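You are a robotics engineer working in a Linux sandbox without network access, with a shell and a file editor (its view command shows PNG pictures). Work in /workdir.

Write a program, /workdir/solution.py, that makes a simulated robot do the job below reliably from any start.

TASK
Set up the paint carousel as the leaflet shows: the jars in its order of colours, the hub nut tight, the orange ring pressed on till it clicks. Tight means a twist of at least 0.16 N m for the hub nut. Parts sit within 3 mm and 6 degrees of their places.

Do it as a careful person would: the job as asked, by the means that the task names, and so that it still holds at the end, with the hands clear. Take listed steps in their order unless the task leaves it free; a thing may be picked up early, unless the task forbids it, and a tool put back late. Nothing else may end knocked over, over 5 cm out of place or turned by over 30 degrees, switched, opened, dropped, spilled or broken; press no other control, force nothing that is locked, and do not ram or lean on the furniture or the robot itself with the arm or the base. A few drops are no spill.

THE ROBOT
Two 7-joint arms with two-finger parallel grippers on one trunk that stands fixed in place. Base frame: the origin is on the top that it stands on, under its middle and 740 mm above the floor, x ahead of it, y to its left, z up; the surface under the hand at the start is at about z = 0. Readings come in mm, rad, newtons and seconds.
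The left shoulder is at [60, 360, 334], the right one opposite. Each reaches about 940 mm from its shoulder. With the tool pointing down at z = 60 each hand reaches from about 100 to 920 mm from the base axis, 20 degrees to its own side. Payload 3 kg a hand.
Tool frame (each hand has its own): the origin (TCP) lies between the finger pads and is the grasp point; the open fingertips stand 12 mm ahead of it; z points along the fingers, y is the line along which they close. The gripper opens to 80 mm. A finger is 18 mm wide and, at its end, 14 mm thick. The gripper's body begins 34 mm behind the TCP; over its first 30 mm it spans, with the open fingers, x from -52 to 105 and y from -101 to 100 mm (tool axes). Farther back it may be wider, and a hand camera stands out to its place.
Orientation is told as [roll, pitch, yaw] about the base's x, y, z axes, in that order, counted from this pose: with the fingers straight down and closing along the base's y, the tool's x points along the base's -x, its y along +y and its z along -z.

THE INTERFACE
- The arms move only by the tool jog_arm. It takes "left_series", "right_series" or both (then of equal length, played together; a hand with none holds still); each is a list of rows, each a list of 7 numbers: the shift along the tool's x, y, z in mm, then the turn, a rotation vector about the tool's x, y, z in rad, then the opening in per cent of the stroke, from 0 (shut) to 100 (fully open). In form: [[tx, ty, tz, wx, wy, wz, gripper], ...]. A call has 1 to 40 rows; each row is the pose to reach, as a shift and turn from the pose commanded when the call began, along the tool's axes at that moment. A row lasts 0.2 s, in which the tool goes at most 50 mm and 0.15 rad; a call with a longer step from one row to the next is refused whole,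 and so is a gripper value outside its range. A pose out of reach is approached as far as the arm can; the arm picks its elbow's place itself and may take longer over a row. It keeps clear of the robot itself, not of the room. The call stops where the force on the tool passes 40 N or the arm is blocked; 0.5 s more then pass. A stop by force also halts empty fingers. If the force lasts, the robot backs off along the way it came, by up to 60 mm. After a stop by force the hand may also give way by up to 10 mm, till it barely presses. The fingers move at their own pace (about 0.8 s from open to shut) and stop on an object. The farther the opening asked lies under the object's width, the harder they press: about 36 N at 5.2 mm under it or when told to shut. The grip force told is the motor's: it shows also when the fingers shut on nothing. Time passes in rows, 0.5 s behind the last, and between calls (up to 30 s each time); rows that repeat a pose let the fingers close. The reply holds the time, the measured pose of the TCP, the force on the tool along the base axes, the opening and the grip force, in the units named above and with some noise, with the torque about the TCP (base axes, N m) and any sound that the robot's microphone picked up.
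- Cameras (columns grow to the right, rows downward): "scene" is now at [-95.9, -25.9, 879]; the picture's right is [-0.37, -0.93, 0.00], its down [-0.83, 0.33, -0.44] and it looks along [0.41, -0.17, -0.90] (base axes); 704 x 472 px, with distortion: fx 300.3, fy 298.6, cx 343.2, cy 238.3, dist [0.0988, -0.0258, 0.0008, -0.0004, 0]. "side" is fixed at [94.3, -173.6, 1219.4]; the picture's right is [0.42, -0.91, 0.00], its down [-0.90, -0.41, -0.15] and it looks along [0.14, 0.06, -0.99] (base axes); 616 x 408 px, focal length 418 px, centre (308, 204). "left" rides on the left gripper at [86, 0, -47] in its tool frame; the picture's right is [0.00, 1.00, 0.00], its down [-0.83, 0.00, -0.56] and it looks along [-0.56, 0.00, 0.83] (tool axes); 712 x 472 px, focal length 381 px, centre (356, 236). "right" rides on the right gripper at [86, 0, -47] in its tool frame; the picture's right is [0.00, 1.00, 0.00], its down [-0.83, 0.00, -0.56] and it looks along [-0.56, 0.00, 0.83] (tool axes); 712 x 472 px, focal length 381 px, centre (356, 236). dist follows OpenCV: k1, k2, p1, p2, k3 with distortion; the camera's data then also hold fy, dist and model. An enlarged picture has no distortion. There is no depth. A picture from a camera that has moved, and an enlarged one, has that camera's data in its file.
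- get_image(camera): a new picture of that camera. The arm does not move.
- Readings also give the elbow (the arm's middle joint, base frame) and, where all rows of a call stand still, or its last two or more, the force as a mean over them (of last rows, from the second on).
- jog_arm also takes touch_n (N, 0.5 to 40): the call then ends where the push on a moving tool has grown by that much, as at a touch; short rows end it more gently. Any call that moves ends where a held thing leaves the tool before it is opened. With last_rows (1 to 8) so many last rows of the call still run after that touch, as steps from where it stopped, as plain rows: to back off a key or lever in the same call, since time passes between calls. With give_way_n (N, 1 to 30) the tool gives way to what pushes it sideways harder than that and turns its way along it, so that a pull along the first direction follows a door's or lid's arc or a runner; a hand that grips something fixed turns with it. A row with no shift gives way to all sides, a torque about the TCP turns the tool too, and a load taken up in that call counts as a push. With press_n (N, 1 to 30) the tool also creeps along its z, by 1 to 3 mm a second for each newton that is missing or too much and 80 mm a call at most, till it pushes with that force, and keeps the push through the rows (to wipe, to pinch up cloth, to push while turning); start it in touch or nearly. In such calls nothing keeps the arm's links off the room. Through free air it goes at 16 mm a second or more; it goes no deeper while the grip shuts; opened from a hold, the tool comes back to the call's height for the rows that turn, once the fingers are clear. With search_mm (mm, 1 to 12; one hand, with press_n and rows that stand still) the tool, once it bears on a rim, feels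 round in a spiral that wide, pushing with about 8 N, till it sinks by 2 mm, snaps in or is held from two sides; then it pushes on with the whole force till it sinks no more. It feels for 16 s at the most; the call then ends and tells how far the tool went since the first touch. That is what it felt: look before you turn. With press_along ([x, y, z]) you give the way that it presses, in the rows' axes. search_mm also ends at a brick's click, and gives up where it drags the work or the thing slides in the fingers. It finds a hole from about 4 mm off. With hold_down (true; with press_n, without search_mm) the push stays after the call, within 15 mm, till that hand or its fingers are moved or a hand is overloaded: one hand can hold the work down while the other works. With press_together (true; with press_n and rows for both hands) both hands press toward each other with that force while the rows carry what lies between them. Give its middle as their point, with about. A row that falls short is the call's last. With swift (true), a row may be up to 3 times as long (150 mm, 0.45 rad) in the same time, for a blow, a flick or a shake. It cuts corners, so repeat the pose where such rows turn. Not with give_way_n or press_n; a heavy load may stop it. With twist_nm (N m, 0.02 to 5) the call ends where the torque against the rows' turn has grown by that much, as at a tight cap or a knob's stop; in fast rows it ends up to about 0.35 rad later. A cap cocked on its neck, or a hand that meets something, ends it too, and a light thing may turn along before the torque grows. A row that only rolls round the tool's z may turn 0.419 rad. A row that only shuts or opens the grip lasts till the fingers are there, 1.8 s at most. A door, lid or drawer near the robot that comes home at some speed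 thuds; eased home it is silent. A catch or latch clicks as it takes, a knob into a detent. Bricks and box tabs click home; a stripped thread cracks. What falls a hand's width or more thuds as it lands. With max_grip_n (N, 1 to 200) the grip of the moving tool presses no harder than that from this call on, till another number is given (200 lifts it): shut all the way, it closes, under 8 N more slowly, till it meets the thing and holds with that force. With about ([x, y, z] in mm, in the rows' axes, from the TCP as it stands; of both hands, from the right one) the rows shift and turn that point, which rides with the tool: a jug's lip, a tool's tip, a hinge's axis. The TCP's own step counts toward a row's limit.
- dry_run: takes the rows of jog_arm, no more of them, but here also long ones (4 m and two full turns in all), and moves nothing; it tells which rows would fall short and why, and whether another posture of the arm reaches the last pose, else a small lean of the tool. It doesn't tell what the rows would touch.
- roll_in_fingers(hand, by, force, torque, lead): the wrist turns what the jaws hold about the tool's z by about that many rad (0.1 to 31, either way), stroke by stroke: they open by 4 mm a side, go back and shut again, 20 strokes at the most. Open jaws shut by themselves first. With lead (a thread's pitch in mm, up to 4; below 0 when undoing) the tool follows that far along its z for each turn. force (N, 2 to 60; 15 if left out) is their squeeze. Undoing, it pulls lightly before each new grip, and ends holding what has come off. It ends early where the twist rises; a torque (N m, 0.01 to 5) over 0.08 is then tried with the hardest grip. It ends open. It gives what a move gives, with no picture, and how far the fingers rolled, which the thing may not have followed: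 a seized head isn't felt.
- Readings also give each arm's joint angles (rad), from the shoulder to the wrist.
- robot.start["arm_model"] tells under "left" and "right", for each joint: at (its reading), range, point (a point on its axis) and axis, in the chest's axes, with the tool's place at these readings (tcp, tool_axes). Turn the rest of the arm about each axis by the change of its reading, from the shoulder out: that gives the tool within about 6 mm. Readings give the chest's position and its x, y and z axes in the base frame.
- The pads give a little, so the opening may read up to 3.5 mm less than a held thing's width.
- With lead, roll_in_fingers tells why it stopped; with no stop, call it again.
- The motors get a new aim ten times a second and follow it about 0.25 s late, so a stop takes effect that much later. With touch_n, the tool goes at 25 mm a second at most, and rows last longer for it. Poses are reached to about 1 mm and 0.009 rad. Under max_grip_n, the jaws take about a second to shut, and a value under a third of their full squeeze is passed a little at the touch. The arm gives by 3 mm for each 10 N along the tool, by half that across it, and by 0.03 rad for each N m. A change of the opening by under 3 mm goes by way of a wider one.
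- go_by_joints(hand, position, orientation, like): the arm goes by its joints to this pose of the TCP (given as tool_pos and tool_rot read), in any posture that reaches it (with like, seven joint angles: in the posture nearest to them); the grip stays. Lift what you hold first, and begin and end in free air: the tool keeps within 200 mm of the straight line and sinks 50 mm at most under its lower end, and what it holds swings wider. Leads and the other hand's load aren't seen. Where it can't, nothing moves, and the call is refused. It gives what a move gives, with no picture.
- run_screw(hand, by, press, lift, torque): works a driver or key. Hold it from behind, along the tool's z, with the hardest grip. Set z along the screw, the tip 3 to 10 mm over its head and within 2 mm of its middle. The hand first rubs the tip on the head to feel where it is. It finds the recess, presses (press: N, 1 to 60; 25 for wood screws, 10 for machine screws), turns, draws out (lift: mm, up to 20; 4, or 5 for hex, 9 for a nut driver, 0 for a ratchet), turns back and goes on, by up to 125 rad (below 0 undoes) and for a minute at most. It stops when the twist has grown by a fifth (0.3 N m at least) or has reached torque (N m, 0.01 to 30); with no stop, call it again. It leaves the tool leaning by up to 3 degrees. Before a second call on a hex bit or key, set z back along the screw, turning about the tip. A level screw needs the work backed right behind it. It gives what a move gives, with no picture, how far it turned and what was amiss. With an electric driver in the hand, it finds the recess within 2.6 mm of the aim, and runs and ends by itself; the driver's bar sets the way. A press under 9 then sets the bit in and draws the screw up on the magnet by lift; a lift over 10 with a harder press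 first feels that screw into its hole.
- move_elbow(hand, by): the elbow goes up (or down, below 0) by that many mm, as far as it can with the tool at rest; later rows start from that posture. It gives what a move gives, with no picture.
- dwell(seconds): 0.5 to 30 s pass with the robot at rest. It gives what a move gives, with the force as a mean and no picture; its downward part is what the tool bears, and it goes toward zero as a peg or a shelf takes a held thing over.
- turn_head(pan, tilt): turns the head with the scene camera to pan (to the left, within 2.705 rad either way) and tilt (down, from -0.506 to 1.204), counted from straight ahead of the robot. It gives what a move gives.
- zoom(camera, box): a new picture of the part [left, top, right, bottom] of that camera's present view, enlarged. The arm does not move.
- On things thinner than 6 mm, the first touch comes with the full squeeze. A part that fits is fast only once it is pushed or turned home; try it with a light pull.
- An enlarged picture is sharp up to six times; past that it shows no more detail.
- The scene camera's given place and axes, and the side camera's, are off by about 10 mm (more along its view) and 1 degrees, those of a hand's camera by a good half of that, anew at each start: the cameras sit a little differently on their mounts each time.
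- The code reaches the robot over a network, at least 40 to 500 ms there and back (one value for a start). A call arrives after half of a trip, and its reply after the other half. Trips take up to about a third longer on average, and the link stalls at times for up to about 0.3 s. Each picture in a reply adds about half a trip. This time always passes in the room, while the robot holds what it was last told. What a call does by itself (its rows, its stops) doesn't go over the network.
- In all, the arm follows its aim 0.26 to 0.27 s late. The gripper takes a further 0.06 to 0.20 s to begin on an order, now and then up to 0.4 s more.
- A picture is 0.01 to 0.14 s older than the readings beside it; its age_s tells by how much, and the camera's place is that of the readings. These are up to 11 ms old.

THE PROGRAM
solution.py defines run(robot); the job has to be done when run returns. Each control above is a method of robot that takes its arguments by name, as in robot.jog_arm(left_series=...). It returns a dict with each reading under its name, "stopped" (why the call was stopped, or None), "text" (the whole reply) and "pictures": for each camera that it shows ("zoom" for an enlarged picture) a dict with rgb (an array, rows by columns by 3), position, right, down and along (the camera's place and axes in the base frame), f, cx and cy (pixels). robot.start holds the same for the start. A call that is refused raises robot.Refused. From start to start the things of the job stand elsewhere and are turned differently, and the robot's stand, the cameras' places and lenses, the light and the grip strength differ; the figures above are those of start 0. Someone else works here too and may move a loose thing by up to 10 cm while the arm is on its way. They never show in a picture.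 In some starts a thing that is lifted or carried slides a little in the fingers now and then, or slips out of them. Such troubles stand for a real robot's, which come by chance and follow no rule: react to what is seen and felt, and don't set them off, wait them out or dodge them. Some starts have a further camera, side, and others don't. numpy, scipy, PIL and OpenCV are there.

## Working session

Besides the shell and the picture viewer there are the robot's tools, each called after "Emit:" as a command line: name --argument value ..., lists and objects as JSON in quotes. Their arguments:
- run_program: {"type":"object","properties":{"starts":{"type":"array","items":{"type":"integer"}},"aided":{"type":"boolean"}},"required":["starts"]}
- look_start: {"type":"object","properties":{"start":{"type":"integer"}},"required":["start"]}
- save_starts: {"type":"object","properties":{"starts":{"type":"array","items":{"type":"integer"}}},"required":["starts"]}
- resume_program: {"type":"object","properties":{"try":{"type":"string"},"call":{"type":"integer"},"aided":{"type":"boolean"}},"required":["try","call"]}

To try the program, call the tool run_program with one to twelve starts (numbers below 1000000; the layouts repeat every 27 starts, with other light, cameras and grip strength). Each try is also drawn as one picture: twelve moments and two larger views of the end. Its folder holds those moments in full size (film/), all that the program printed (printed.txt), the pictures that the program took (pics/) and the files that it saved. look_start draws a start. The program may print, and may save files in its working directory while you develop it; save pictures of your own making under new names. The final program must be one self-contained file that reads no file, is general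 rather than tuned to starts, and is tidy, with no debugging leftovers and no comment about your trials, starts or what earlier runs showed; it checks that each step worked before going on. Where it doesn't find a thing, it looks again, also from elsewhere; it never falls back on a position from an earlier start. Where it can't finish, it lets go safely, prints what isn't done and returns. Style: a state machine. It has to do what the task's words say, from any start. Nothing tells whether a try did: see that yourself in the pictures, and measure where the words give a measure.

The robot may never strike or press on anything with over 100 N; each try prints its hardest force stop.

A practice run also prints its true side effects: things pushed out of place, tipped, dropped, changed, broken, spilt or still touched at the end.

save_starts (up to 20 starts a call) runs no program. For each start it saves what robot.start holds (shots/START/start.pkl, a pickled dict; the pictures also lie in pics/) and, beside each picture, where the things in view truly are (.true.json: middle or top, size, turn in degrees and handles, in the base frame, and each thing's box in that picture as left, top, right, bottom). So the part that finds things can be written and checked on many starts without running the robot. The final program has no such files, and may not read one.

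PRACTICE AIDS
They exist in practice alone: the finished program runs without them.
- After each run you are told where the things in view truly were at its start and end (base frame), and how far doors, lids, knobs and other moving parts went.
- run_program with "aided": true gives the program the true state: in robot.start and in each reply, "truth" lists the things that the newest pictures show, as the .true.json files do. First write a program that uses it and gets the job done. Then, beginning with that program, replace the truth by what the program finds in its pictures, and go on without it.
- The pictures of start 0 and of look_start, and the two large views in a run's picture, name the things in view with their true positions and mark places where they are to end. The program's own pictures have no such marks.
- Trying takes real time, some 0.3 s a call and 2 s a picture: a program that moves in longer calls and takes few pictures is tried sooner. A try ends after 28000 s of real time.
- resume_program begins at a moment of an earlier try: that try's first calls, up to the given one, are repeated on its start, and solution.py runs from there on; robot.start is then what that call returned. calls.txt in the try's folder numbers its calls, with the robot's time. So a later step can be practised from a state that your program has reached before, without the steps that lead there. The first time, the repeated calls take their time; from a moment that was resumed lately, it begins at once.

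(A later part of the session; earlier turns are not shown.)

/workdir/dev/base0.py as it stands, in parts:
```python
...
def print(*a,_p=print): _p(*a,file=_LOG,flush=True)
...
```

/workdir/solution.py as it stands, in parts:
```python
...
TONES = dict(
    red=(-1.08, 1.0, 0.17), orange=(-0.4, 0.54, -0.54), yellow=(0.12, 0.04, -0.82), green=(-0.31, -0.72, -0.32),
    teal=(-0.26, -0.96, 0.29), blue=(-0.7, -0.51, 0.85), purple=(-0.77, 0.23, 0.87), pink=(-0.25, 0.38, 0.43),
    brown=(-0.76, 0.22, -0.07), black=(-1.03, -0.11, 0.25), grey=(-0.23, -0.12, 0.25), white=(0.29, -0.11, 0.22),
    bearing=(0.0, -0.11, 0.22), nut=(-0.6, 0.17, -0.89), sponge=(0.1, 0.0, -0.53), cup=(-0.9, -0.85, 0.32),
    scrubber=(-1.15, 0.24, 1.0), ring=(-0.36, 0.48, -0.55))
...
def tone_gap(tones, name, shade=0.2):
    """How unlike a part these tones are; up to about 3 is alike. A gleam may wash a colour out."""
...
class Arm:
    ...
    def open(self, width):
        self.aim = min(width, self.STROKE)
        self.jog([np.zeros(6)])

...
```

```bash
cd /workdir && sed -n 295,372p src/h_job.py; grep -n "def rides_on_rim" -A32 src/e_find.py; cat src/c_kit.py
```

```text
        self.room.base = Pose((a.p + b.p) / 2, spun(a.yaw + wrap(b.yaw - a.yaw) / 2))
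        return self.locate

    def locate(self):
        self.room.cards = []
        self.room.cards = find_cards(self.views, self.room.fixed())
        self.identify(self.views)
        self.room.top = TableTop(self.views, [self.room.body(name) for name in self.room.parts])
        return self.choose

    def search(self):
        """Looks for a part that is not where it was thought to be: near by, then everywhere."""
        room, name = self.room, self.name
        last = room.body(name).middle if name in room.parts else None
        room.parts.pop(name, None)
        for views in filter(None, self.ever_wider_looks(last)):
            if name == room.waiting()[0] and self.has_got_into_place(views):
                room.parts[name] = room.place_of(name)
                if name in self.fastened or name not in FASTENERS:
                    room.mounted.add(name)
                return self.choose
            pose = find_fallen_turntable(views) if name == "turntable" else self.find_small_part(views)
            if pose:
                room.parts[name], self.just_found = pose, name
                return self.choose
        raise GiveUp("it is not to be seen anywhere")

    # -- states: moving one part

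    def choose(self):
        """The next step of the leaflet; what the turntable would cover is set aside before that one."""
        room = self.room
        waiting = room.waiting()
        if not waiting:
            return self.inspect
        unseen = [name for name in waiting if name not in room.parts]
        if unseen:
            self.name = unseen[0]
            return self.search
        covered = (name for name in waiting[1:]
                   if waiting[0] == "turntable" and self.asides[name] < 4 and room.will_be_covered(name, self.arms))
        self.name = next(covered, waiting[0])
        self.aside, self.rough, self.hemmed_in = False, False, {}
        is_ready = room.parts[self.name].lean < UPRIGHT or self.name == "turntable" or self.is_on_its_place()
        return self.plan if self.name == waiting[0] and is_ready else self.set_aside

    def spots_for(self, arm, room):
        return room.free_spots(self.name, arm, self.arms, self.hemmed_in.values())

    def offers(self, room):
        """(planner, its grasps) for the part in that room, the easiest first.
        A part that has fallen over is righted on the way, or else roughly moved as it lies."""
        spots = {arm: self.spots_for(arm, room) if self.aside else None for arm in self.arms}
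        return itertools.islice(self.rough_offers(room, spots), 30) if self.rough else self.proper_offers(room, spots)

    def proper_offers(self, room, spots):
        name, pose = self.name, room.parts[self.name]
        tilts = TILTS[::-1] if pose.lean > FALLEN else TILTS
        for grips in grips_of(name, pose) if self.aside else [[GRIPS[kind_of(name)]]]:
            planners = [Planner(arm, room, name, grip, spots[arm]) for arm in self.arms for grip in grips]
            for tilt in tilts if self.aside or name == "turntable" else [0.0]:
                offers = [(planner, picks) for planner in planners
                          if (picks := planner.picks(grasps(name, planner.grip, pose, tilt)))]
                if offers: print("   offers", tilt, "aside" * self.aside, [(p.arm.side, p.grip.wide, len(k), round(k[0][0], 1)) for p, k in offers])  # dev
                yield from sorted(offers, key=lambda offer: offer[1][0][0] + (offer[0].arm is not self.arm))

    def rough_offers(self, room, spots):
        name, offered = self.name, {arm: [] for arm in self.arms}
        for grip, pose in rough_grasps(room.body(name), room.bodies(but=[name]), GRIPS[kind_of(name)].force, self.rng):
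            for arm in sorted(self.arms, key=lambda arm: awkwardness(arm, pose)):
                if awkwardness(arm, pose) < 14 and all(offset(pose, other)[1] > 0.2 for other in offered[arm]):
                    planner = Planner(arm, room, name, grip, spots[arm], righting=False)
                    if (picks := planner.picks([pose])) and any(planner.ways_out(pose)):
                        print("   rough", arm.side, pose.p, tool_angles(pose.R), "w %.1f o %.1f c %.1f" % (grip.width, grip.wide, picks[0][0]))  # dev
                        offered[arm].append(pose)
                        yield planner, picks

    def plan(self):
284:def rides_on_rim(views, place, blockers):
285-    """Whether the sponge has an end or a side on its holder's rim; its outline is then nearly the same."""
286-    shape = SHAPES["sponge"]
287-    shifts = [side * LEVEL[axis] for axis in (0, 1) for side in (-1, 1)]
288-    rests = [place] + [place * Pose(5 * shift + 4.5 * UP, turned(0.19 * np.cross(shift, UP))) for shift in shifts]
289-    fits = [fit_pose(views, shape, rest, SLIDE, (4, 2), blockers) for rest in rests]
290-    fits = [fit_pose(views, shape, fit.pose, range(6), (2, 1.5, 1), blockers) for fit in fits]
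291-    best = max(fits, key=lambda fit: fit.quality + 0.06 * (fit is fits[0]))
292-    print("   rim", *["%.1f:%.2f" % (Body(shape, f.pose).skin()[:, 2].max() - place.p[2] - shape.height, f.quality) for f in fits])  # dev
293-    return Body(shape, best.pose).skin()[:, 2].max() > place.p[2] + shape.height + 5.5
294-
295-
296-Sighting = namedtuple("Sighting", "kind pose quality tone")
297-
298-
299-def sightings(views, names, known):
300-    """What stands upright on the table, apart from the `known` bodies, and may be one of these parts."""
301-    found = []
302-    for view in views:
303-        for kind, guess in guesses_in(view, sorted({kind_of(name) for name in names}), known):
304-            kin = [name for name in names if kind_of(name) == kind]
305-            tone = tone_at([view], guess.world(face_points(kin[0])), known)
306-            if (tone is None or min(tone_gap(tone, name) for name in kin) > 5
307-                    or any(s.kind == kind and s.quality > 0.5 and norm(s.pose.p - guess.p) < 5 for s in found)):
308-                continue
309-            shape, near = SHAPES[kin[0]], [body for body in known if body.distance(guess.p) < 150]
310-            fit = fit_pose(views, shape, guess, level_freedoms(kind, guess), (4, 3, 2), near)
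311-            if fit.quality > 0.3 and on_table(views, shape, fit.pose) > 0.3:
312-                found.append(Sighting(kind, fit.pose, fit.quality, tone))
313-    return found
314-
315-
316-def named(found, names, believed):

# ---------------------------------------------------------------- the kit
# The base's frame: origin under the shaft, x away from its front, y to its left.
# The turntable's frame: x toward the red dot.

JARS = ("red", "orange", "yellow", "green", "teal", "blue", "purple", "pink",
        "brown", "black", "grey", "white")  # anticlockwise from the red dot
STEPS = ("bearing", "turntable", "nut") + JARS + ("sponge", "cup", "scrubber", "ring")

SOCKETS = 88.0 * heading(np.arange(12) * np.pi / 6) + 5 * UP
DOTS = 54.6 * heading(np.arange(4) * np.pi / 2) + 5 * UP
DOT_COLOURS = JARS[::3]
GROOVE = 45.0 * heading(np.arange(12) * np.pi / 6) + 5 * UP  # between the hub and the sockets
CUP_HOLDER, SPONGE_HOLDER = np.array([-35.0, -175.0, 5.0]), np.array([40.0, -175.0, 5.0])

HOLDERS = [Cylinder(30.5, 5.6, 21, CUP_HOLDER), Box((17, -205, 5.6), (63, -145, 13.6))]
BASE = Shape([Box((-74.2, -214, 0), (74.2, 74, 5.6)), Box((-54.8, -54.8, 5.6), (54.8, 54.8, 44.8), 3.2),
              *HOLDERS, Cylinder(12.2, 44.8, 49.6), Cylinder(4, 49.6, 100)])
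FLOORS = (0.0, 5.6, 44.8, 62.0)  # the heights of the table, the plate, the block and the mounted turntable
TURNTABLE = Shape(
    [Cylinder(113, 0, 5), Cylinder(20, 5, 32)],
    [circle(r, 16, socket, 12) for socket in SOCKETS for r in (17.6, 21.1)]
    + [circle(8.2, 5, dot, 12) for dot in DOTS],
    bulk=[Cylinder(113, 0, 5), Cylinder(20, 0, 32), *(Cylinder(21.1, 0, 16, socket) for socket in SOCKETS)])
JAR = Shape([Cylinder(17, 0, 30, fillets=(2, 0), face=True), Cylinder(18, 30, 42, fillets=(0, 1.5), face=True)],
            bulk=[Cylinder(17, 0, 42, top_radius=18)])
SHAPES = dict(
    dict.fromkeys(JARS, JAR),
    turntable=TURNTABLE,
    bearing=Shape([Cylinder(24, 0, 12, face=True, hollows=[Cylinder(13, 0, 12)])]),
    nut=Shape([Cylinder(10, 0, 5.5, face=True, hollows=[Cylinder(5, 0, 4)]),
               Cylinder(16, 5.5, 18, face=True, hollows=[Cylinder(5, 7, 18)])]),
    sponge=Shape([Box((-25, -18, 0), (25, 18, 26), 3.5, face=True)]),
    cup=Shape([Cylinder(24.8, 0, 56, top_radius=26.7, fillets=(2, 0),
                        hollows=[Cylinder(22.6, 4, 56, top_radius=23.7)])],
              bulk=[Cylinder(25.5, 0, 56, top_radius=26.7)]),
    scrubber=Shape([Cylinder(19.6, 0, 6), Cylinder(6, 6, 48, fillets=(0, 1.2), face=True)],
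                   bulk=[Cylinder(19.6, 0, 12), Cylinder(6, 0, 48)]),
    ring=Shape([Cylinder(30, 0, 14, face=True, hollows=[Cylinder(27, 0, 10), Cylinder(16, 10, 14)])]))
TWO_FACED = ("bearing", "sponge")  # the same either way up
UPRIGHT, FALLEN, HEAD_DOWN = 0.12, 1.0, 2.2  # a part's lean under the first, over the others

# Where the parts end, in the base's frame.
PLACES = dict(bearing=Pose(45 * UP), turntable=Pose(57 * UP, spun(np.pi)), nut=Pose(89 * UP),
              sponge=Pose(SPONGE_HOLDER, spun(np.pi / 2)), cup=Pose(CUP_HOLDER),
              scrubber=Pose(CUP_HOLDER + 4 * UP), ring=Pose(CUP_HOLDER + 46 * UP))

# How a part is held: the tool's height over its foot, its width there, the squeeze, the opening on the
# way to it, the opening that lets it go, the part's axis along which it closes, how far a tilted tool
# stays back, and whether it is a rough grip, which leaves open how the part comes to lie in the fingers.
Grip = namedtuple("Grip", "height width force wide loose axis shy rough", defaults=[1, 0, False])
GRIPS = dict(bearing=Grip(17, 47.5, 25, 72, 62), turntable=Grip(22, 39.8, 200, 64, 54),
             nut=Grip(18, 31, 25, 56, 46), jar=Grip(34, 34.6, 20, 60, 48),
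             sponge=Grip(25, 35.6, 30, 60, 48), cup=Grip(46, 52.4, 18, 76, 66),
             scrubber=Grip(46, 11.2, 30, 36, 26), ring=Grip(14.5, 59, 30, 80, 74))
SPONGE_LENGTHWISE = Grip(25, 49.6, 30, 74, 62, axis=0)

# The hand cannot follow these parts all the way down; it lets them go that much over their places.
DROPS = dict(bearing=6.0, scrubber=19.0)
LIKENESS = dict(turntable=1, sponge=2)  # in how many turns a part fits its place; round ones in any
FASTENERS = ("nut", "ring")
THREAD_PITCH = 1.5
TIGHT = 0.3  # N m; well over the 0.16 that is asked, as the reading is noisy

# The two cards stand on their lower edge (y along it) and lean back.
CARDS = ((418, 305, 0.56), (243, 243, 0.51))  # width, height, lean
BEHIND_CARDS = Shape([Box((165, -1000, 0), (300, 1000, 600))])  # where a wall may stand

# The tones of the upper faces (see `View`).
NEUTRAL = np.float32([-0.11, 0.24])
TONES = dict(
    red=(-1.08, 1.0, 0.17), orange=(-0.4, 0.54, -0.54), yellow=(0.12, 0.04, -0.82), green=(-0.31, -0.72, -0.32),
    teal=(-0.26, -0.96, 0.29), blue=(-0.7, -0.51, 0.85), purple=(-0.77, 0.23, 0.87), pink=(-0.25, 0.38, 0.43),
    brown=(-0.76, 0.22, -0.07), black=(-1.03, -0.11, 0.25), grey=(-0.23, -0.12, 0.25), white=(0.29, -0.11, 0.22),
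    bearing=(0.0, -0.11, 0.22), nut=(-0.6, 0.17, -0.89), sponge=(0.1, 0.0, -0.53), cup=(-0.9, -0.85, 0.32),
    scrubber=(-1.15, 0.24, 1.0), ring=(-0.36, 0.48, -0.55))
METAL, COLOURLESS = ("bearing", "nut"), ("bearing", "black", "grey", "white")


def tone_gap(tones, name, shade=0.2):
    """How unlike a part these tones are; up to about 3 is alike. A gleam may wash a colour out."""
    light, chroma = TONES[name][0], np.float32(TONES[name][1:]) - NEUTRAL
    strength, hue = norm(chroma), unit(chroma + np.float32(1e-6))
    off = tones[..., 1:] - NEUTRAL - chroma
    return np.sqrt(((tones[..., 0] - light) / (0.5 if name in METAL else shade)) ** 2
                   + (off @ hue / (0.05 + 0.2 * strength)) ** 2
                   + (off @ (hue[::-1] * np.float32([1, -1])) / (0.05 + 0.07 * strength)) ** 2)
```

```bash
cd /workdir && sed -n 555,662p runs/042_start50/log.txt | cut -c1-190; cat dev/spongeloop.py; ls runs/042_start50/pics | tail -80 | tr '\n' ' '
```

```text
PLAN sponge real 896
   offers 0.0 aside [('left', 74, 2, 7.4)]
    443 719.8 go_ l 0  [310.1, -187.4, 185.7] [0.004, -0.002, -3.117] F [0.1, 0.4, 0.2] Mz 0.0 o 79.7 q3 0.066
APPROACH sponge real 905
    446 722.0 jog l 4  [310.0, -186.4, 95.9] [-0.004, 0.0, -3.115] F [-0.2, 0.3, -1.8] Mz -0.01 o 74.1 q3 0.04
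    pic 95 left
   recognise sponge [ 311.35 -182.54   10.02] [-0.    0.68  0.  ] 0.009 q 0.86 n 78 None False
GRASP sponge real 907
    448 724.7 jog l 5 {'touch_n': 4} [310.2, -186.3, 65.3] [-0.004, 0.0, -3.115] F [0.6, 1.0, 0.0] Mz 0.01 o 74.1 q3 0.042
    449 726.5 jog l 5 {'touch_n': 4} [309.9, -185.9, 47.4] [0.005, 0.0, -3.107] F [-0.3, -0.3, -0.2] Mz 0.0 o 74.1 q3 0.045
    450 728.9 jog l 8 {'touch_n': 4} [310.0, -186.6, 34.8] [-0.003, 0.0, -3.107] F [0.3, 0.3, -0.2] Mz 0.02 o 74.1 q3 0.042
    451 730.9 jog l 2 {'max_grip_n': 30} [310.1, -186.6, 34.9] [-0.003, 0.0, -3.107] F [-0.7, 0.6, 0.3] Mz -0.02 o 51.4 q3 0.042
    pic 96 left
   held [ 1.41 -0.   25.2 ] seen [-0.15 -0.   22.89] (0.6129032258064516, 62)
CARRY sponge real 915
    453 733.1 jog l 5  [309.8, -185.8, 96.0] [0.0, 0.002, -3.106] F [0.2, 0.5, 0.2] Mz -0.01 o 51.4 q3 0.038
    454 737.6 jog l 16  [279.1, -300.7, 87.8] [0.002, -0.061, -2.092] F [-0.1, 0.0, -0.9] Mz 0.05 o 51.4 q3 0.143
ALIGN sponge real 922
    pic 97 left
   slid 0.35 0.28 0.35 0.30 0.34
SET_DOWN sponge real 924
    456 740.5 jog l 5 {'touch_n': 4} [280.9, -299.6, 53.1] [0.002, -0.061, -2.092] F [-0.1, 0.6, -0.5] Mz -0.01 o 51.1 q3 0.138
    457 742.3 jog l 5 {'touch_n': 4} [279.7, -300.1, 36.6] [0.002, -0.061, -2.092] F [0.3, -0.1, -0.1] Mz 0.0 o 51.1 q3 0.136
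    458 744.2 jog l 8 {'touch_n': 4} [280.3, -300.0, 31.0] [0.0, -0.061, -2.096] F [-0.3, -0.3, 0.5] Mz -0.01 o 51.1 q3 0.138 stopped in row 6 (left hand): the force on the tool changed by a
RELEASE sponge real 931
    459 745.4 jog l 1  [280.1, -300.0, 30.9] [0.0, -0.061, -2.096] F [0.3, 0.5, -0.2] Mz -0.04 o 62.0 q3 0.138
    460 747.4 jog l 6  [279.3, -300.0, 92.4] [0.0, -0.061, -2.096] F [0.5, -1.1, -0.5] Mz 0.0 o 62.0 q3 0.159
SEARCH sponge real 934
    463 749.8 jog l 5  [280.3, -300.0, 186.2] [0.0, -0.061, -2.096] F [0.1, -1.5, 0.2] Mz 0.02 o 62.0 q3 0.19
    464 753.1 go_ l 0  [288.1, -314.5, 259.4] [0.0, 0.35, 2.091] F [0.1, -0.6, -0.1] Mz -0.01 o 62.0 q3 0.536
    465 754.3 jog l 1  [288.2, -314.5, 259.1] [0.0, 0.351, 2.092] F [0.9, -0.6, -0.1] Mz 0.01 o 79.8 q3 0.536
    pic 98 left
    dry 1 fall short: row 1 (row 1: joint 7 at its end (1 is at the shoulder); short by 11.0 mm and 0.82 rad; another posture of the arm reaches the last pose)
    REFUSED go_by_joints it found no way there; nothing moved
    dry 3 fall short: row 1, 2, 3 (row 1: the arm would meet the other arm; short by 9.0 mm and 1.396 rad; another posture of the arm reaches the last pose)
    469 758.1 go_ l 0  [411.5, 64.1, 259.4] [-0.002, 0.356, 2.637] F [-0.4, -0.5, 0.1] Mz -0.01 o 79.8 q3 -0.237
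    470 764.0 go_ l 0  [412.2, 63.7, 259.0] [0.005, 0.353, 0.576] F [0.3, 0.8, -0.5] Mz 0.02 o 79.8 q3 -0.154
    REFUSED go_by_joints it found no way there; nothing moved
    472 773.2 jog l 39  [411.9, 63.4, 259.5] [0.003, 0.354, -3.009] F [-0.1, 0.0, -0.9] Mz -0.04 o 79.8 q3 -0.188
    473 781.8 jog l 39  [300.4, -240.3, 258.9] [0.003, 0.345, 0.096] F [-0.2, -0.2, 0.0] Mz 0.0 o 79.8 q3 0.047
    474 784.7 jog l 3  [265.1, -299.3, 258.6] [-0.004, 0.354, 0.0] F [-0.1, -0.9, 0.5] Mz 0.0 o 79.8 q3 0.942
    pic 99 left
   recognise sponge [ 309.74 -187.65    5.  ] [-0.55 -1.92 -0.  ] 0.028 q 0.59 n 136 [-0.09 -0.11  0.23] 3.8449595
   rim -0.5:0.62 6.1:0.54 9.6:0.56 5.4:0.57 8.9:0.48
    477 790.1 go_ l 0  [339.2, -136.2, 182.3] [0.0, -0.002, -2.098] F [-0.6, -1.4, 0.2] Mz 0.01 o 79.8 q3 0.04
    pic 100 left
    pic 101 left
    481 794.3 go_ l 0  [360.5, -214.7, 181.9] [0.004, 0.0, 2.616] F [0.4, -0.4, 0.3] Mz 0.0 o 79.8 q3 0.059
    pic 102 left
    pic 103 left
    dry 1 fall short: row 1 (row 1: joint 7 at its end (1 is at the shoulder); short by 47.0 mm and 1.257 rad; another posture of the arm reaches the last pose)
    485 800.8 go_ l 0  [260.2, -156.8, 181.7] [-0.002, -0.003, -0.527] F [-0.1, 0.5, -0.3] Mz 0.01 o 79.8 q3 -0.026
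    pic 104 left
    pic 105 left
   recognise sponge [ 310.43 -183.55    5.  ] [0.14 2.19 0.  ] 0.001 q 0.36 n 204 [-0.42 -0.1   0.22] 4.5368323
   rim -0.8:0.42 7.2:0.26 7.0:0.37 8.9:0.31 9.0:0.28
PLAN sponge real 998
   offers 0.0 aside [('left', 74, 2, 8.6)]
    491 807.9 go_ l 0  [310.1, -185.7, 184.7] [-0.003, 0.0, -3.138] F [-0.3, 0.4, 0.2] Mz 0.0 o 79.8 q3 0.066
APPROACH sponge real 1006
    494 810.0 jog l 4  [309.9, -186.2, 91.5] [-0.002, 0.0, 3.142] F [-0.5, 0.3, 0.4] Mz 0.03 o 73.9 q3 0.042
    pic 106 left
   recognise sponge [ 313.43 -185.27    5.  ] [3.14 0.47 0.  ] 0.126 q 0.39 n 70 [-0.31 -0.11  0.23] 4.2732105
GRASP sponge real 1008
    496 812.8 jog l 5 {'touch_n': 4} [313.7, -185.1, 60.9] [0.004, 0.0, 3.014] F [0.3, 0.1, 0.2] Mz 0.0 o 73.9 q3 0.07
    497 814.5 jog l 5 {'touch_n': 4} [313.7, -185.1, 43.3] [0.003, 0.0, 3.016] F [-0.4, -0.7, 0.6] Mz 0.03 o 73.9 q3 0.068
    498 817.0 jog l 8 {'touch_n': 4} [312.7, -185.7, 29.4] [-0.005, 0.0, 3.014] F [-0.3, 0.7, 0.3] Mz 0.03 o 73.9 q3 0.065
    499 820.1 jog l 2 {'max_grip_n': 30} [312.7, -185.8, 29.5] [-0.005, 0.0, 3.014] F [0.3, 0.5, -0.5] Mz -0.01 o 0.0 q3 0.065
  TROUBLE the fingers did not close on it
sponge: the fingers did not close on it
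RECOVER sponge real 1015
    500 821.9 jog l 1  [312.7, -185.8, 29.5] [-0.005, 0.0, 3.014] F [-0.6, 0.1, -0.6] Mz 0.0 o 73.8 q3 0.065
SEARCH sponge real 1017
    dry 1 fall short: row 1 (row 1: joint 2, 7 at its end (1 is at the shoulder); short by 61.0 mm and 0.803 rad; another posture of the arm reaches the last pose)
    503 824.6 jog l 6  [314.1, -185.1, 186.0] [-0.005, 0.0, 3.014] F [0.3, -0.9, 0.3] Mz 0.0 o 73.8 q3 0.096
    504 829.7 go_ l 0  [296.8, -185.1, 259.9] [-0.002, 0.351, 0.0] F [0.2, 0.3, 0.7] Mz -0.02 o 73.8 q3 0.162
    505 831.1 jog l 1  [296.8, -185.2, 259.5] [-0.002, 0.351, 0.0] F [0.5, 0.6, 0.6] Mz 0.04 o 79.6 q3 0.162
    pic 107 left
    508 835.1 go_ l 0  [321.2, -171.7, 259.0] [-0.001, 0.349, -2.098] F [-0.6, 0.4, 0.3] Mz -0.01 o 79.6 q3 -0.014
    pic 108 left
   recognise sponge [ 305.13 -184.73    5.  ] [-5.15  1.    0.  ] 0.001 q 0.57 n 150 [-0.04 -0.11  0.23] 3.806847
   rim 6.9:0.70 9.9:0.57 8.3:0.63 6.9:0.74 6.3:0.68
   parts {'bearing': [115.0, -163.0], 'yellow': [134.0, -78.0], 'sponge': [278.0, -300.0]}
    511 839.1 go_ l 0  [278.1, -242.5, 177.2] [-0.002, 0.0, -1.571] F [0.4, -0.1, -0.3] Mz 0.01 o 79.6 q3 0.024
    pic 109 left
    pic 110 left
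    515 843.4 go_ l 0  [336.1, -299.5, 176.8] [-0.003, -0.002, -3.142] F [0.2, 0.4, 0.8] Mz 0.03 o 79.6 q3 0.07
    pic 111 left
    pic 112 left
    REFUSED go_by_joints it found no way there; nothing moved
    520 849.8 jog l 14  [278.4, -357.1, 176.7] [0.0, 0.002, 1.569] F [0.1, 0.0, 0.1] Mz 0.01 o 79.6 q3 1.031
    pic 113 left
    pic 114 left
   examine [ 278. -300.   13.] -> [ 278.1 -300.    13. ] [0. 0. 1.] q 0.91 n 300 [0.92 0.06] | 0.0:0.91 0.0:0.91 0.0:0.88 0.0:0.88
CHOOSE sponge real 1051
PLAN sponge real 1051
   offers 0.0  [('left', 60, 2, 5.5)]
    dry 1 fall short: row 1 (row 1: joint 7 at its end (1 is at the shoulder); short by 107.0 mm and 1.414 rad; another posture of the arm reaches the last pose)
    dry 1 fall short: row 1 (row 1: joint 7 at its end (1 is at the shoulder); short by 173.0 mm and 2.391 rad; another posture of the arm reaches the last pose)
    dry 1 fall short: row 1 (row 1: joint 7 at its end (1 is at the shoulder); short by 38.0 mm and 1.414 rad; another posture of the arm reaches the last pose)
    REFUSED go_by_joints it found no way there; nothing moved
    527 861.2 jog l 34  [277.2, -300.3, 185.0] [-0.003, -0.003, -0.566] F [-0.2, 0.9, -0.3] Mz -0.02 o 79.6 q3 0.478
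APPROACH sponge real 1061
    530 863.4 jog l 4  [278.4, -300.5, 87.4] [0.004, 0.0, -0.567] F [-0.1, -0.1, -0.2] Mz -0.01 o 59.7 q3 0.44
    pic 115 left
   recognise sponge [ 278.28 -300.73    0.  ] [ 0.21 -0.74  0.  ] 0.003 q 0.86 n 86 [ 0.01  0.01 -0.58] 0.5231156
GRASP sponge real 1063
    532 866.2 jog l 5 {'touch_n': 4} [278.6, -299.7, 54.9] [0.004, 0.0, -0.567] F [0.3, -0.2, -0.2] Mz 0.02 o 59.7 q3 0.415

# ---- experiment: seat the sponge again and again
import os as _os
_S=int(_os.getcwd().split('start')[-1])
_CASES={20:[(0,0,0),(0,-2.5,0),(2,2,0),(0,4.5,0),(0,-6,1),(0,0,0)],
        50:[(0,0,0),(0,2.5,0),(-2,0,0),(0,-4.5,0),(0,6,1),(0,0,0),(5,0,1),(0,0,0),(-1.5,-2,0)]}[_S]
_choose,_seat,_verify=Job.choose,Job.seat,Job.verify
def choose(self):
    if _S==20 and self.asides['teal']==0: return _choose(self)
    Room.waiting=lambda r:[n for n in('sponge',)+STEPS[:15]+STEPS[16:] if n not in r.mounted]
    if 'sponge' in self.room.mounted:
        if not _CASES or _tm.time()-_T0>1000: return None
        self.room.mounted.discard('sponge'); self.asides.clear(); self.troubles.clear(); self.room.shunned.clear(); self.hemmed_in={}
        return self.set_aside
    return _choose(self)
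def seat(self):
    if self.name!='sponge' or not _CASES: return _seat(self)
    x,y,leave=_CASES.pop(0); print('CASE',x,y,leave); self.goal=self.goal.shifted(np.array([x,y,0.]))
    if leave: self.arm.lower(self.put()); return self.release
    return _seat(self)
Job.choose,Job.seat=choose,seat
428_zoom.json 428_zoom.png 431_left.json 431_left.png 432_zoom.json 432_zoom.png 440_left.json 440_left.png 445_left.json 445_left.png 449_left.json 449_left.png 456_left.json 456_left.png 462_left.json 462_left.png 470_left.json 470_left.png 473_left.json 473_left.png 476_left.json 476_left.png 477_zoom.json 477_zoom.png 480_left.json 480_left.png 481_zoom.json 481_zoom.png 484_left.json 484_left.png 485_zoom.json 485_zoom.png 493_left.json 493_left.png 499_left.json 499_left.png 502_left.json 502_left.png 513_left.json 513_left.png 525_left.json 525_left.png 528_left.json 528_left.png 529_zoom.json 529_zoom.png 532_left.json 532_left.png 533_zoom.json 533_zoom.png 536_left.json 536_left.png 537_zoom.json 537_zoom.png 546_left.json 546_left.png 557_left.json 557_left.png 560_left.json 560_left.png 563_left.json 563_left.png 564_zoom.json 564_zoom.png 567_left.json 567_left.png 568_zoom.json 568_zoom.png 573_left.json 573_left.png 574_zoom.json 574_zoom.png 585_left.json 585_left.png 590_left.json 590_left.png 593_left.json 593_left.png 599_left.json 599_left.png 
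```

```bash
cd /workdir && sed -n 255,340p runs/042_start50/log.txt | cut -c1-190; grep -n "tone_gap" src/*.py | cut -c1-170
```

```text
    205 339.7 jog l 5 {'touch_n': 4} [361.8, 537.5, 40.3] [0.007, 0.0, -1.058] F [0.6, 0.0, 0.6] Mz 0.0 o 74.0 q3 -0.016
    206 342.1 jog l 8 {'touch_n': 4} [361.9, 538.7, 26.6] [-0.004, -0.001, -1.059] F [0.1, -0.6, 0.8] Mz -0.02 o 74.0 q3 0.0
    207 344.1 jog l 2 {'max_grip_n': 30} [361.7, 538.4, 26.7] [-0.002, -0.001, -1.059] F [-0.5, -0.5, 0.3] Mz 0.01 o 49.0 q3 0.0
    pic 40 left
   held [ 3.23 -0.   24.44] seen [ 3.57 -0.   25.32] (0.7205882352941176, 68)
CARRY sponge real 418
    209 346.3 jog l 5  [361.6, 538.6, 89.5] [-0.002, -0.001, -1.059] F [-0.1, -0.2, -0.6] Mz -0.02 o 49.0 q3 -0.044
    210 349.9 jog l 14  [499.7, 539.8, 86.9] [0.002, -0.12, -1.569] F [-1.0, 0.4, -0.3] Mz 0.01 o 49.0 q3 -0.054
ALIGN sponge real 426
    pic 41 left
   slid 0.66 0.66 0.51 0.78 0.75
SET_DOWN sponge real 428
    212 352.8 jog l 5 {'touch_n': 4} [499.7, 540.2, 53.4] [0.0, -0.131, -1.567] F [0.5, 0.0, -0.5] Mz 0.01 o 49.0 q3 -0.023
    213 354.6 jog l 5 {'touch_n': 4} [500.6, 540.0, 36.1] [0.002, -0.129, -1.576] F [-0.2, -0.5, -0.2] Mz -0.02 o 49.0 q3 -0.005
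    214 356.5 jog l 8 {'touch_n': 4} [500.5, 539.6, 29.2] [-0.002, -0.127, -1.576] F [0.2, -0.7, 0.7] Mz 0.02 o 49.0 q3 -0.003 stopped in row 6 (left hand): the force on the tool changed by 
RELEASE sponge real 437
    215 357.7 jog l 1  [500.5, 539.6, 29.1] [-0.002, -0.127, -1.576] F [-0.3, 0.1, 0.9] Mz 0.03 o 62.1 q3 -0.003
    216 359.7 jog l 6  [500.0, 539.8, 91.6] [-0.002, -0.127, -1.576] F [-0.5, 0.5, 0.1] Mz -0.01 o 62.1 q3 -0.042
SEARCH sponge real 440
    219 362.3 jog l 5  [499.5, 539.3, 185.0] [-0.002, -0.127, -1.576] F [0.4, -0.1, 0.0] Mz 0.02 o 62.1 q3 -0.068
    220 365.2 go_ l 0  [486.4, 548.1, 259.0] [-0.002, 0.348, -0.524] F [-0.6, 0.0, -0.3] Mz 0.01 o 62.1 q3 -0.04
    221 366.4 jog l 1  [486.4, 548.1, 258.9] [-0.003, 0.348, -0.524] F [-0.1, -0.4, -0.2] Mz 0.0 o 79.9 q3 -0.04
    pic 42 left
    224 369.7 go_ l 0  [491.4, 526.1, 258.9] [0.002, 0.351, 1.054] F [0.2, 0.7, -0.9] Mz 0.02 o 79.9 q3 -0.105
    pic 43 left
   recognise sponge [ 310.28 -185.73    5.  ] [0. 0. 0.] 0.000 q 0.00 n 0 None False
   parts {'green': [484.0, 409.0], 'black': [415.0, 477.0], 'white': [337.0, 449.0], 'ring': [428.0, 284.0], 'sponge': [500.0, 539.0]}
    227 375.1 go_ l 0  [450.7, 567.7, 176.4] [0.003, -0.002, -0.522] F [-0.1, 0.8, -0.1] Mz 0.01 o 79.9 q3 -0.15
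    pic 44 left
    pic 45 left
    231 379.6 go_ l 0  [471.0, 488.6, 177.3] [0.0, -0.004, 1.045] F [-0.2, 0.6, -1.0] Mz -0.01 o 79.9 q3 0.002
    pic 46 left
    pic 47 left
    235 386.2 go_ l 0  [528.8, 588.2, 176.3] [0.002, -0.002, -2.096] F [0.2, 0.1, 0.0] Mz -0.01 o 79.9 q3 -0.012
    pic 48 left
    pic 49 left
   examine [500. 539.  13.] -> [500.3 538.9  13. ] [0. 0. 1.] q 0.97 n 300 [0.92 0.03] | 0.0:0.97 0.0:0.97 0.0:0.97 0.0:0.97
CHOOSE sponge real 482
PLAN sponge real 482
   offers 0.0  [('left', 60, 2, 5.6)]
    241 393.2 go_ l 0  [500.2, 538.9, 185.3] [0.0, -0.003, -0.004] F [-0.2, 0.2, -0.1] Mz -0.01 o 79.9 q3 -0.098
APPROACH sponge real 491
    244 395.4 jog l 4  [501.0, 539.3, 87.2] [0.0, 0.004, -0.004] F [0.0, -0.5, 0.7] Mz 0.0 o 60.3 q3 -0.003
    pic 50 left
   recognise sponge [500.33 538.9    0.  ] [0. 0. 0.] 0.000 q 0.00 n 86 [-0.02  0.01 -0.03] 2.5754056
GRASP sponge real 494
    246 398.1 jog l 5 {'touch_n': 4} [500.0, 539.2, 54.3] [0.0, 0.004, -0.004] F [-1.1, 0.1, -0.4] Mz -0.02 o 60.3 q3 -0.003
    247 399.9 jog l 5 {'touch_n': 4} [499.7, 538.6, 38.3] [-0.001, -0.005, -0.004] F [0.2, -0.4, 0.1] Mz 0.02 o 60.3 q3 0.003
    248 402.3 jog l 8 {'touch_n': 4} [501.0, 538.2, 25.0] [-0.001, -0.005, -0.004] F [0.0, -0.6, 0.1] Mz 0.0 o 60.3 q3 0.003
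    249 405.1 jog l 2 {'max_grip_n': 30} [500.5, 538.0, 24.8] [0.0, 0.004, -0.005] F [0.2, 0.8, -0.2] Mz 0.03 o 0.0 q3 -0.003
  TROUBLE the fingers did not close on it
sponge: the fingers did not close on it
RECOVER sponge real 502
    250 406.7 jog l 1  [500.5, 538.0, 24.7] [0.0, 0.004, -0.005] F [-0.3, 0.0, -0.4] Mz 0.02 o 60.1 q3 -0.003
SEARCH sponge real 504
    253 409.4 jog l 6  [500.6, 538.4, 184.6] [0.0, 0.0, -0.005] F [0.3, -0.5, -0.2] Mz 0.0 o 60.1 q3 -0.01
    254 411.0 go_ l 0  [486.4, 546.7, 259.1] [-0.003, 0.349, -0.526] F [-0.3, 0.0, 1.3] Mz -0.02 o 60.1 q3 0.017
    255 412.2 jog l 1  [486.5, 546.6, 259.0] [-0.003, 0.351, -0.524] F [0.4, -0.2, -0.3] Mz 0.01 o 79.9 q3 0.017
    pic 51 left
    258 415.5 go_ l 0  [492.0, 524.8, 259.6] [-0.002, 0.353, 1.044] F [1.3, 0.2, -0.9] Mz 0.01 o 79.9 q3 -0.051
    pic 52 left
   recognise sponge [ 310.28 -185.73    5.  ] [0. 0. 0.] 0.000 q 0.00 n 0 None False
   parts {'green': [484.0, 409.0], 'black': [415.0, 477.0], 'white': [337.0, 449.0], 'ring': [428.0, 284.0], 'sponge': [471.0, 474.0]}
    261 420.7 go_ l 0  [421.5, 502.0, 177.0] [0.0, 0.0, -0.525] F [0.0, -0.4, -0.1] Mz 0.0 o 79.9 q3 -0.007
    pic 53 left
    pic 54 left
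    265 424.9 go_ l 0  [499.8, 523.6, 177.3] [0.002, -0.002, -2.093] F [-0.4, 0.1, 1.2] Mz 0.02 o 79.9 q3 -0.098
    pic 55 left
    pic 56 left
    269 431.6 go_ l 0  [442.1, 424.1, 176.9] [0.002, 0.0, 1.053] F [0.6, 0.6, 0.2] Mz 0.02 o 79.9 q3 -0.003
    pic 57 left
    pic 58 left
   examine [471. 474.  13.] -> [471.4 473.5  13. ] [0. 0. 1.] q 0.97 n 292 [0.92 0.04] | 0.0:0.97 0.0:0.97 0.0:0.94 0.0:0.94
CHOOSE sponge real 547
PLAN sponge real 547
PLAN sponge real 547
   offers 0.3 aside [('left', 44.6, 1, 17.9)]
    275 447.1 go_ l 0  [451.9, 473.4, 184.8] [-0.003, 0.297, -3.142] F [0.4, 0.9, -0.3] Mz -0.01 o 79.9 q3 -0.361
APPROACH sponge real 564
    278 450.3 jog l 4  [453.7, 473.7, 87.2] [0.005, 0.305, -3.138] F [-0.4, -0.4, -0.4] Mz -0.02 o 45.1 q3 -2.499
    pic 59 left
   recognise sponge [471.18 474.54  -0.  ] [-0.19  1.02  0.  ] 0.004 q 0.92 n 86 [-0.21  0.03 -0.57] 1.5833412
GRASP sponge real 568
    280 453.0 jog l 5 {'touch_n': 4} [460.7, 474.3, 56.3] [-0.003, 0.295, 3.141] F [0.4, 0.3, 0.3] Mz -0.04 o 45.1 q3 -2.719
    281 454.8 jog l 5 {'touch_n': 4} [466.0, 474.2, 40.8] [-0.003, 0.304, 3.142] F [0.4, 1.3, -1.0] Mz 0.01 o 45.1 q3 -2.758
    282 457.2 jog l 8 {'touch_n': 4} [470.6, 474.6, 27.8] [0.002, 0.304, 3.138] F [0.5, 0.7, 0.8] Mz 0.0 o 45.1 q3 -2.782
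src/c_kit.py:80:def tone_gap(tones, name, shade=0.2):
src/e_find.py:238:    like = grid.blend([view], 26, lambda view: tone_gap(view.tones, "sponge") < 1.7)
src/e_find.py:306:            if (tone is None or min(tone_gap(tone, name) for name in kin) > 5
src/e_find.py:327:        return tone_gap(sighting.tone, name) + 8 * (1 - sighting.quality) - 2 * stayed
src/e_find.py:338:    return np.clip(4 - tone_gap(view.tones, name, 0.4), 0, 1) * (1 - others)
src/h_job.py:192:        print("   recognise", name, fit.pose.p, fit.pose.p - pose.p, "%.3f q %.2f n %d" % (offset(fit.pose, pose)[1], *fit[1:]), tone, tone is not None a
src/h_job.py:193:        return fit.pose if fit.quality > 0.35 and (tone is None or tone_gap(tone, name) < 5) else None
```

```bash
cd /workdir && cat > dev/tonestat.py <<'E'
import re,glob,sys,collections,numpy as np
sys.path.insert(0,'.')
import solution as S
D=collections.defaultdict(list)
for f in glob.glob('runs/0[1-4]*/log.txt'):
    if int(f[5:8])<14: continue
    st=''
    for i,l in enumerate(open(f)):
        m=re.match(r'([A-Z_]+) \w+ real',l)
        if m: st=m.group(1)
        m=re.match(r'\s+recognise (\w+) \[(.*?)\] \[(.*?)\] (\S+) q (\S+) n (\d+) \[(.*?)\] (\S+)',l)
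        if m:
            n=m.group(1);t=np.array(m.group(7).split(),float);ch=np.float32(S.TONES[n][1:])-S.NEUTRAL
            fr=(t[1:]-S.NEUTRAL)@ch/(ch@ch)
            D[n].append((fr,float(S.tone_gap(t,n)),float(m.group(5)),st,f[5:-8],i+1))
for n,v in D.items():
    a=[x for x in v if x[2]>0.35]
    col=n not in S.COLOURLESS
    print(n,len(a),'gap pct',np.percentile([x[1] for x in a],[50,90,98,100]).round(1), 'frac',np.percentile([x[0] for x in a],[0,2,10,50]).round(2) if col else '')
    for x in sorted(a,key=lambda x:x[0] if col else -x[1])[:6]:
        if (col and x[0]<0.6) or x[1]>2.8: print('     %.2f %.1f q%.2f'%x[:3],*x[3:])
E
python3 dev/tonestat.py; grep -n "def tone_at" -A16 src/*.py; grep -n "def face_points" -A14 src/*.py
```

```text
bearing 91 gap pct [1.1 1.8 2.  2.2] frac 
nut 161 gap pct [0.6 1.7 3.3 4. ] frac [0.04 0.47 0.85 1.01]
     0.04 4.0 q0.40 SEARCH 037_start135 372
     0.04 4.0 q0.36 SEARCH 037_start146 355
     0.39 3.5 q0.72 APPROACH 036_start113 77
     0.46 3.2 q0.87 VERIFY 036_start113 349
     0.52 3.3 q0.91 VERIFY 028_start7 305
     0.57 3.3 q0.84 APPROACH 039_start146 74
red 159 gap pct [1.1 1.9 3.7 3.9] frac [0.53 0.55 0.72 0.97]
     0.53 3.9 q0.60 APPROACH 038_start116 113
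     0.54 3.7 q0.57 APPROACH 036_start116 246
     0.54 3.8 q0.64 APPROACH 028_start8 149
     0.55 3.9 q0.62 APPROACH 033_start89 76
     0.56 3.1 q0.72 APPROACH 028_start9 283
     0.57 3.5 q0.66 APPROACH 030_start8 145
yellow 126 gap pct [1.3 1.9 2.  2.1] frac [0.56 0.7  0.83 1.14]
     0.56 1.8 q0.69 APPROACH 036_start113 109
sponge 159 gap pct [0.6 1.9 3.9 4.5] frac [0.01 0.01 1.   1.04]
     0.01 3.9 q0.59 SEARCH 042_start50 597
     0.01 4.3 q0.39 APPROACH 042_start50 617
     0.01 3.8 q0.57 SEARCH 042_start50 635
     0.01 3.9 q0.36 SEARCH 037_start142 1265
     0.01 3.9 q0.45 SEARCH 037_start142 1447
     0.03 4.5 q0.36 SEARCH 042_start50 609
cup 73 gap pct [1.  1.3 1.5 1.9] frac [0.66 0.67 0.68 0.78]
orange 137 gap pct [1.6 2.  2.3 2.6] frac [0.65 0.68 0.76 1.16]
green 82 gap pct [0.9 1.8 2.  2.1] frac [0.49 0.5  0.53 0.96]
     0.49 2.0 q0.66 APPROACH 031_start56 710
     0.50 2.1 q0.44 VERIFY 032_start81 617
     0.50 1.9 q0.54 VERIFY 030_start0 552
     0.51 2.0 q0.56 VERIFY 038_start89 651
     0.51 1.9 q0.60 VERIFY 030_start8 583
     0.52 2.0 q0.53 VERIFY 033_start91 554
teal 99 gap pct [1.  2.1 2.3 2.5] frac [0.38 0.41 0.47 1.08]
     0.38 2.5 q0.43 VERIFY 028_start2 505
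     0.41 2.4 q0.49 VERIFY 036_start110 652
     0.41 2.3 q0.51 VERIFY 036_start113 530
     0.42 2.3 q0.58 VERIFY 039_start146 693
     0.42 2.3 q0.36 VERIFY 038_start116 680
     0.42 2.3 q0.52 VERIFY 038_start120 578
blue 101 gap pct [0.9 2.  2.6 3.1] frac [0.46 0.51 0.63 1.02]
     0.46 3.1 q0.66 APPROACH 028_start1 469
     0.46 2.8 q0.57 APPROACH 030_start1 461
     0.51 2.6 q0.70 APPROACH 037_start146 226
     0.55 2.3 q0.54 VERIFY 028_start2 540
     0.59 2.0 q0.76 APPROACH 038_start89 695
     0.60 2.1 q0.53 VERIFY 042_start20 1031
purple 96 gap pct [0.9 1.6 1.7 2. ] frac [0.63 0.69 0.92 1.05]
pink 88 gap pct [0.5 0.9 1.1 1.8] frac [0.83 0.9  0.97 1.04]
brown 95 gap pct [1.  1.6 1.9 4.5] frac [0.05 0.48 0.63 1.12]
     0.05 4.5 q0.36 SEARCH 039_start146 877
     0.46 2.1 q0.63 APPROACH 031_start54 185
     0.49 1.8 q0.41 VERIFY 030_start8 793
     0.55 1.7 q0.47 VERIFY 038_start116 894
     0.60 1.5 q0.72 APPROACH 032_start93 641
black 90 gap pct [1.4 2.1 3.1 5.2] frac 
     -3.00 5.2 q0.39 SEARCH 039_start139 2047
     -3.00 3.1 q0.36 SEARCH 039_start139 942
     -3.00 3.1 q0.36 SEARCH 039_start139 1634
     -3.00 3.0 q0.37 SEARCH 039_start139 2114
     -2.00 2.9 q0.72 APPROACH 038_start120 735
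grey 98 gap pct [0.5 1.1 1.8 2.3] frac 
white 90 gap pct [0.7 1.4 1.6 1.8] frac 
scrubber 60 gap pct [0.8 1.2 1.5 1.7] frac [0.82 0.88 0.9  0.98]
ring 81 gap pct [1.1 1.5 1.8 1.9] frac [0.66 0.74 0.86 1.12]
src/e_find.py:114:def tone_at(views, points, blockers=()):
src/e_find.py-115-    """The typical tone of these points in the views that show most of them, or None."""
src/e_find.py-116-    tones = []
src/e_find.py-117-    for view in views:
src/e_find.py-118-        seen = view.shows(points, blockers)
src/e_find.py-119-        if seen.mean() > 0.5:
src/e_find.py-120-            tones.append(np.median(view.read(view.tones, view.project(points[seen])), 0))
src/e_find.py-121-    return np.median(tones, 0) if tones else None
src/e_find.py-122-
src/e_find.py-123-
src/e_find.py-124-def by_its_dots(views, pose):
src/e_find.py-125-    """The turntable's pose, spun about its axis so that the colours of its four dots agree."""
src/e_find.py-126-    angles = np.arange(120) * np.pi / 60
src/e_find.py-127-    points = pose.world(norm(DOTS[0, :2]) * heading(angles) + 5 * UP)
src/e_find.py-128-    contrast = np.zeros((120, 3))
src/e_find.py-129-    for view in views:
src/e_find.py-130-        seen = view.shows(points)
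src/e_find.py:190:def face_points(name):
src/e_find.py-191-    """Points of a part's upper face, in its own frame."""
src/e_find.py-192-    if name == "sponge":
src/e_find.py-193-        return np.array([(x, y, 26.0) for x in (-18, -9, 0, 9, 18) for y in (-11, 0, 11)])
src/e_find.py-194-    radii, z = ROUND_KINDS[kind_of(name)][1]
src/e_find.py-195-    return joined(circle(r, z, count=12) for r in radii)[0]
src/e_find.py-196-
src/e_find.py-197-
src/e_find.py-198-class Slopes:
src/e_find.py-199-    """The directions of a picture's edges, laid on level planes."""
src/e_find.py-200-
src/e_find.py-201-    def __init__(self, view, grid):
src/e_find.py-202-        self.view, self.grid, self.planes = view, grid, {}
src/e_find.py-203-        blur = 0.35 * grid.step / view.scale(view.on_level(view.centre, 20))
src/e_find.py-204-        self.image = cv2.GaussianBlur(np.sqrt(view.image), (0, 0), blur)
```

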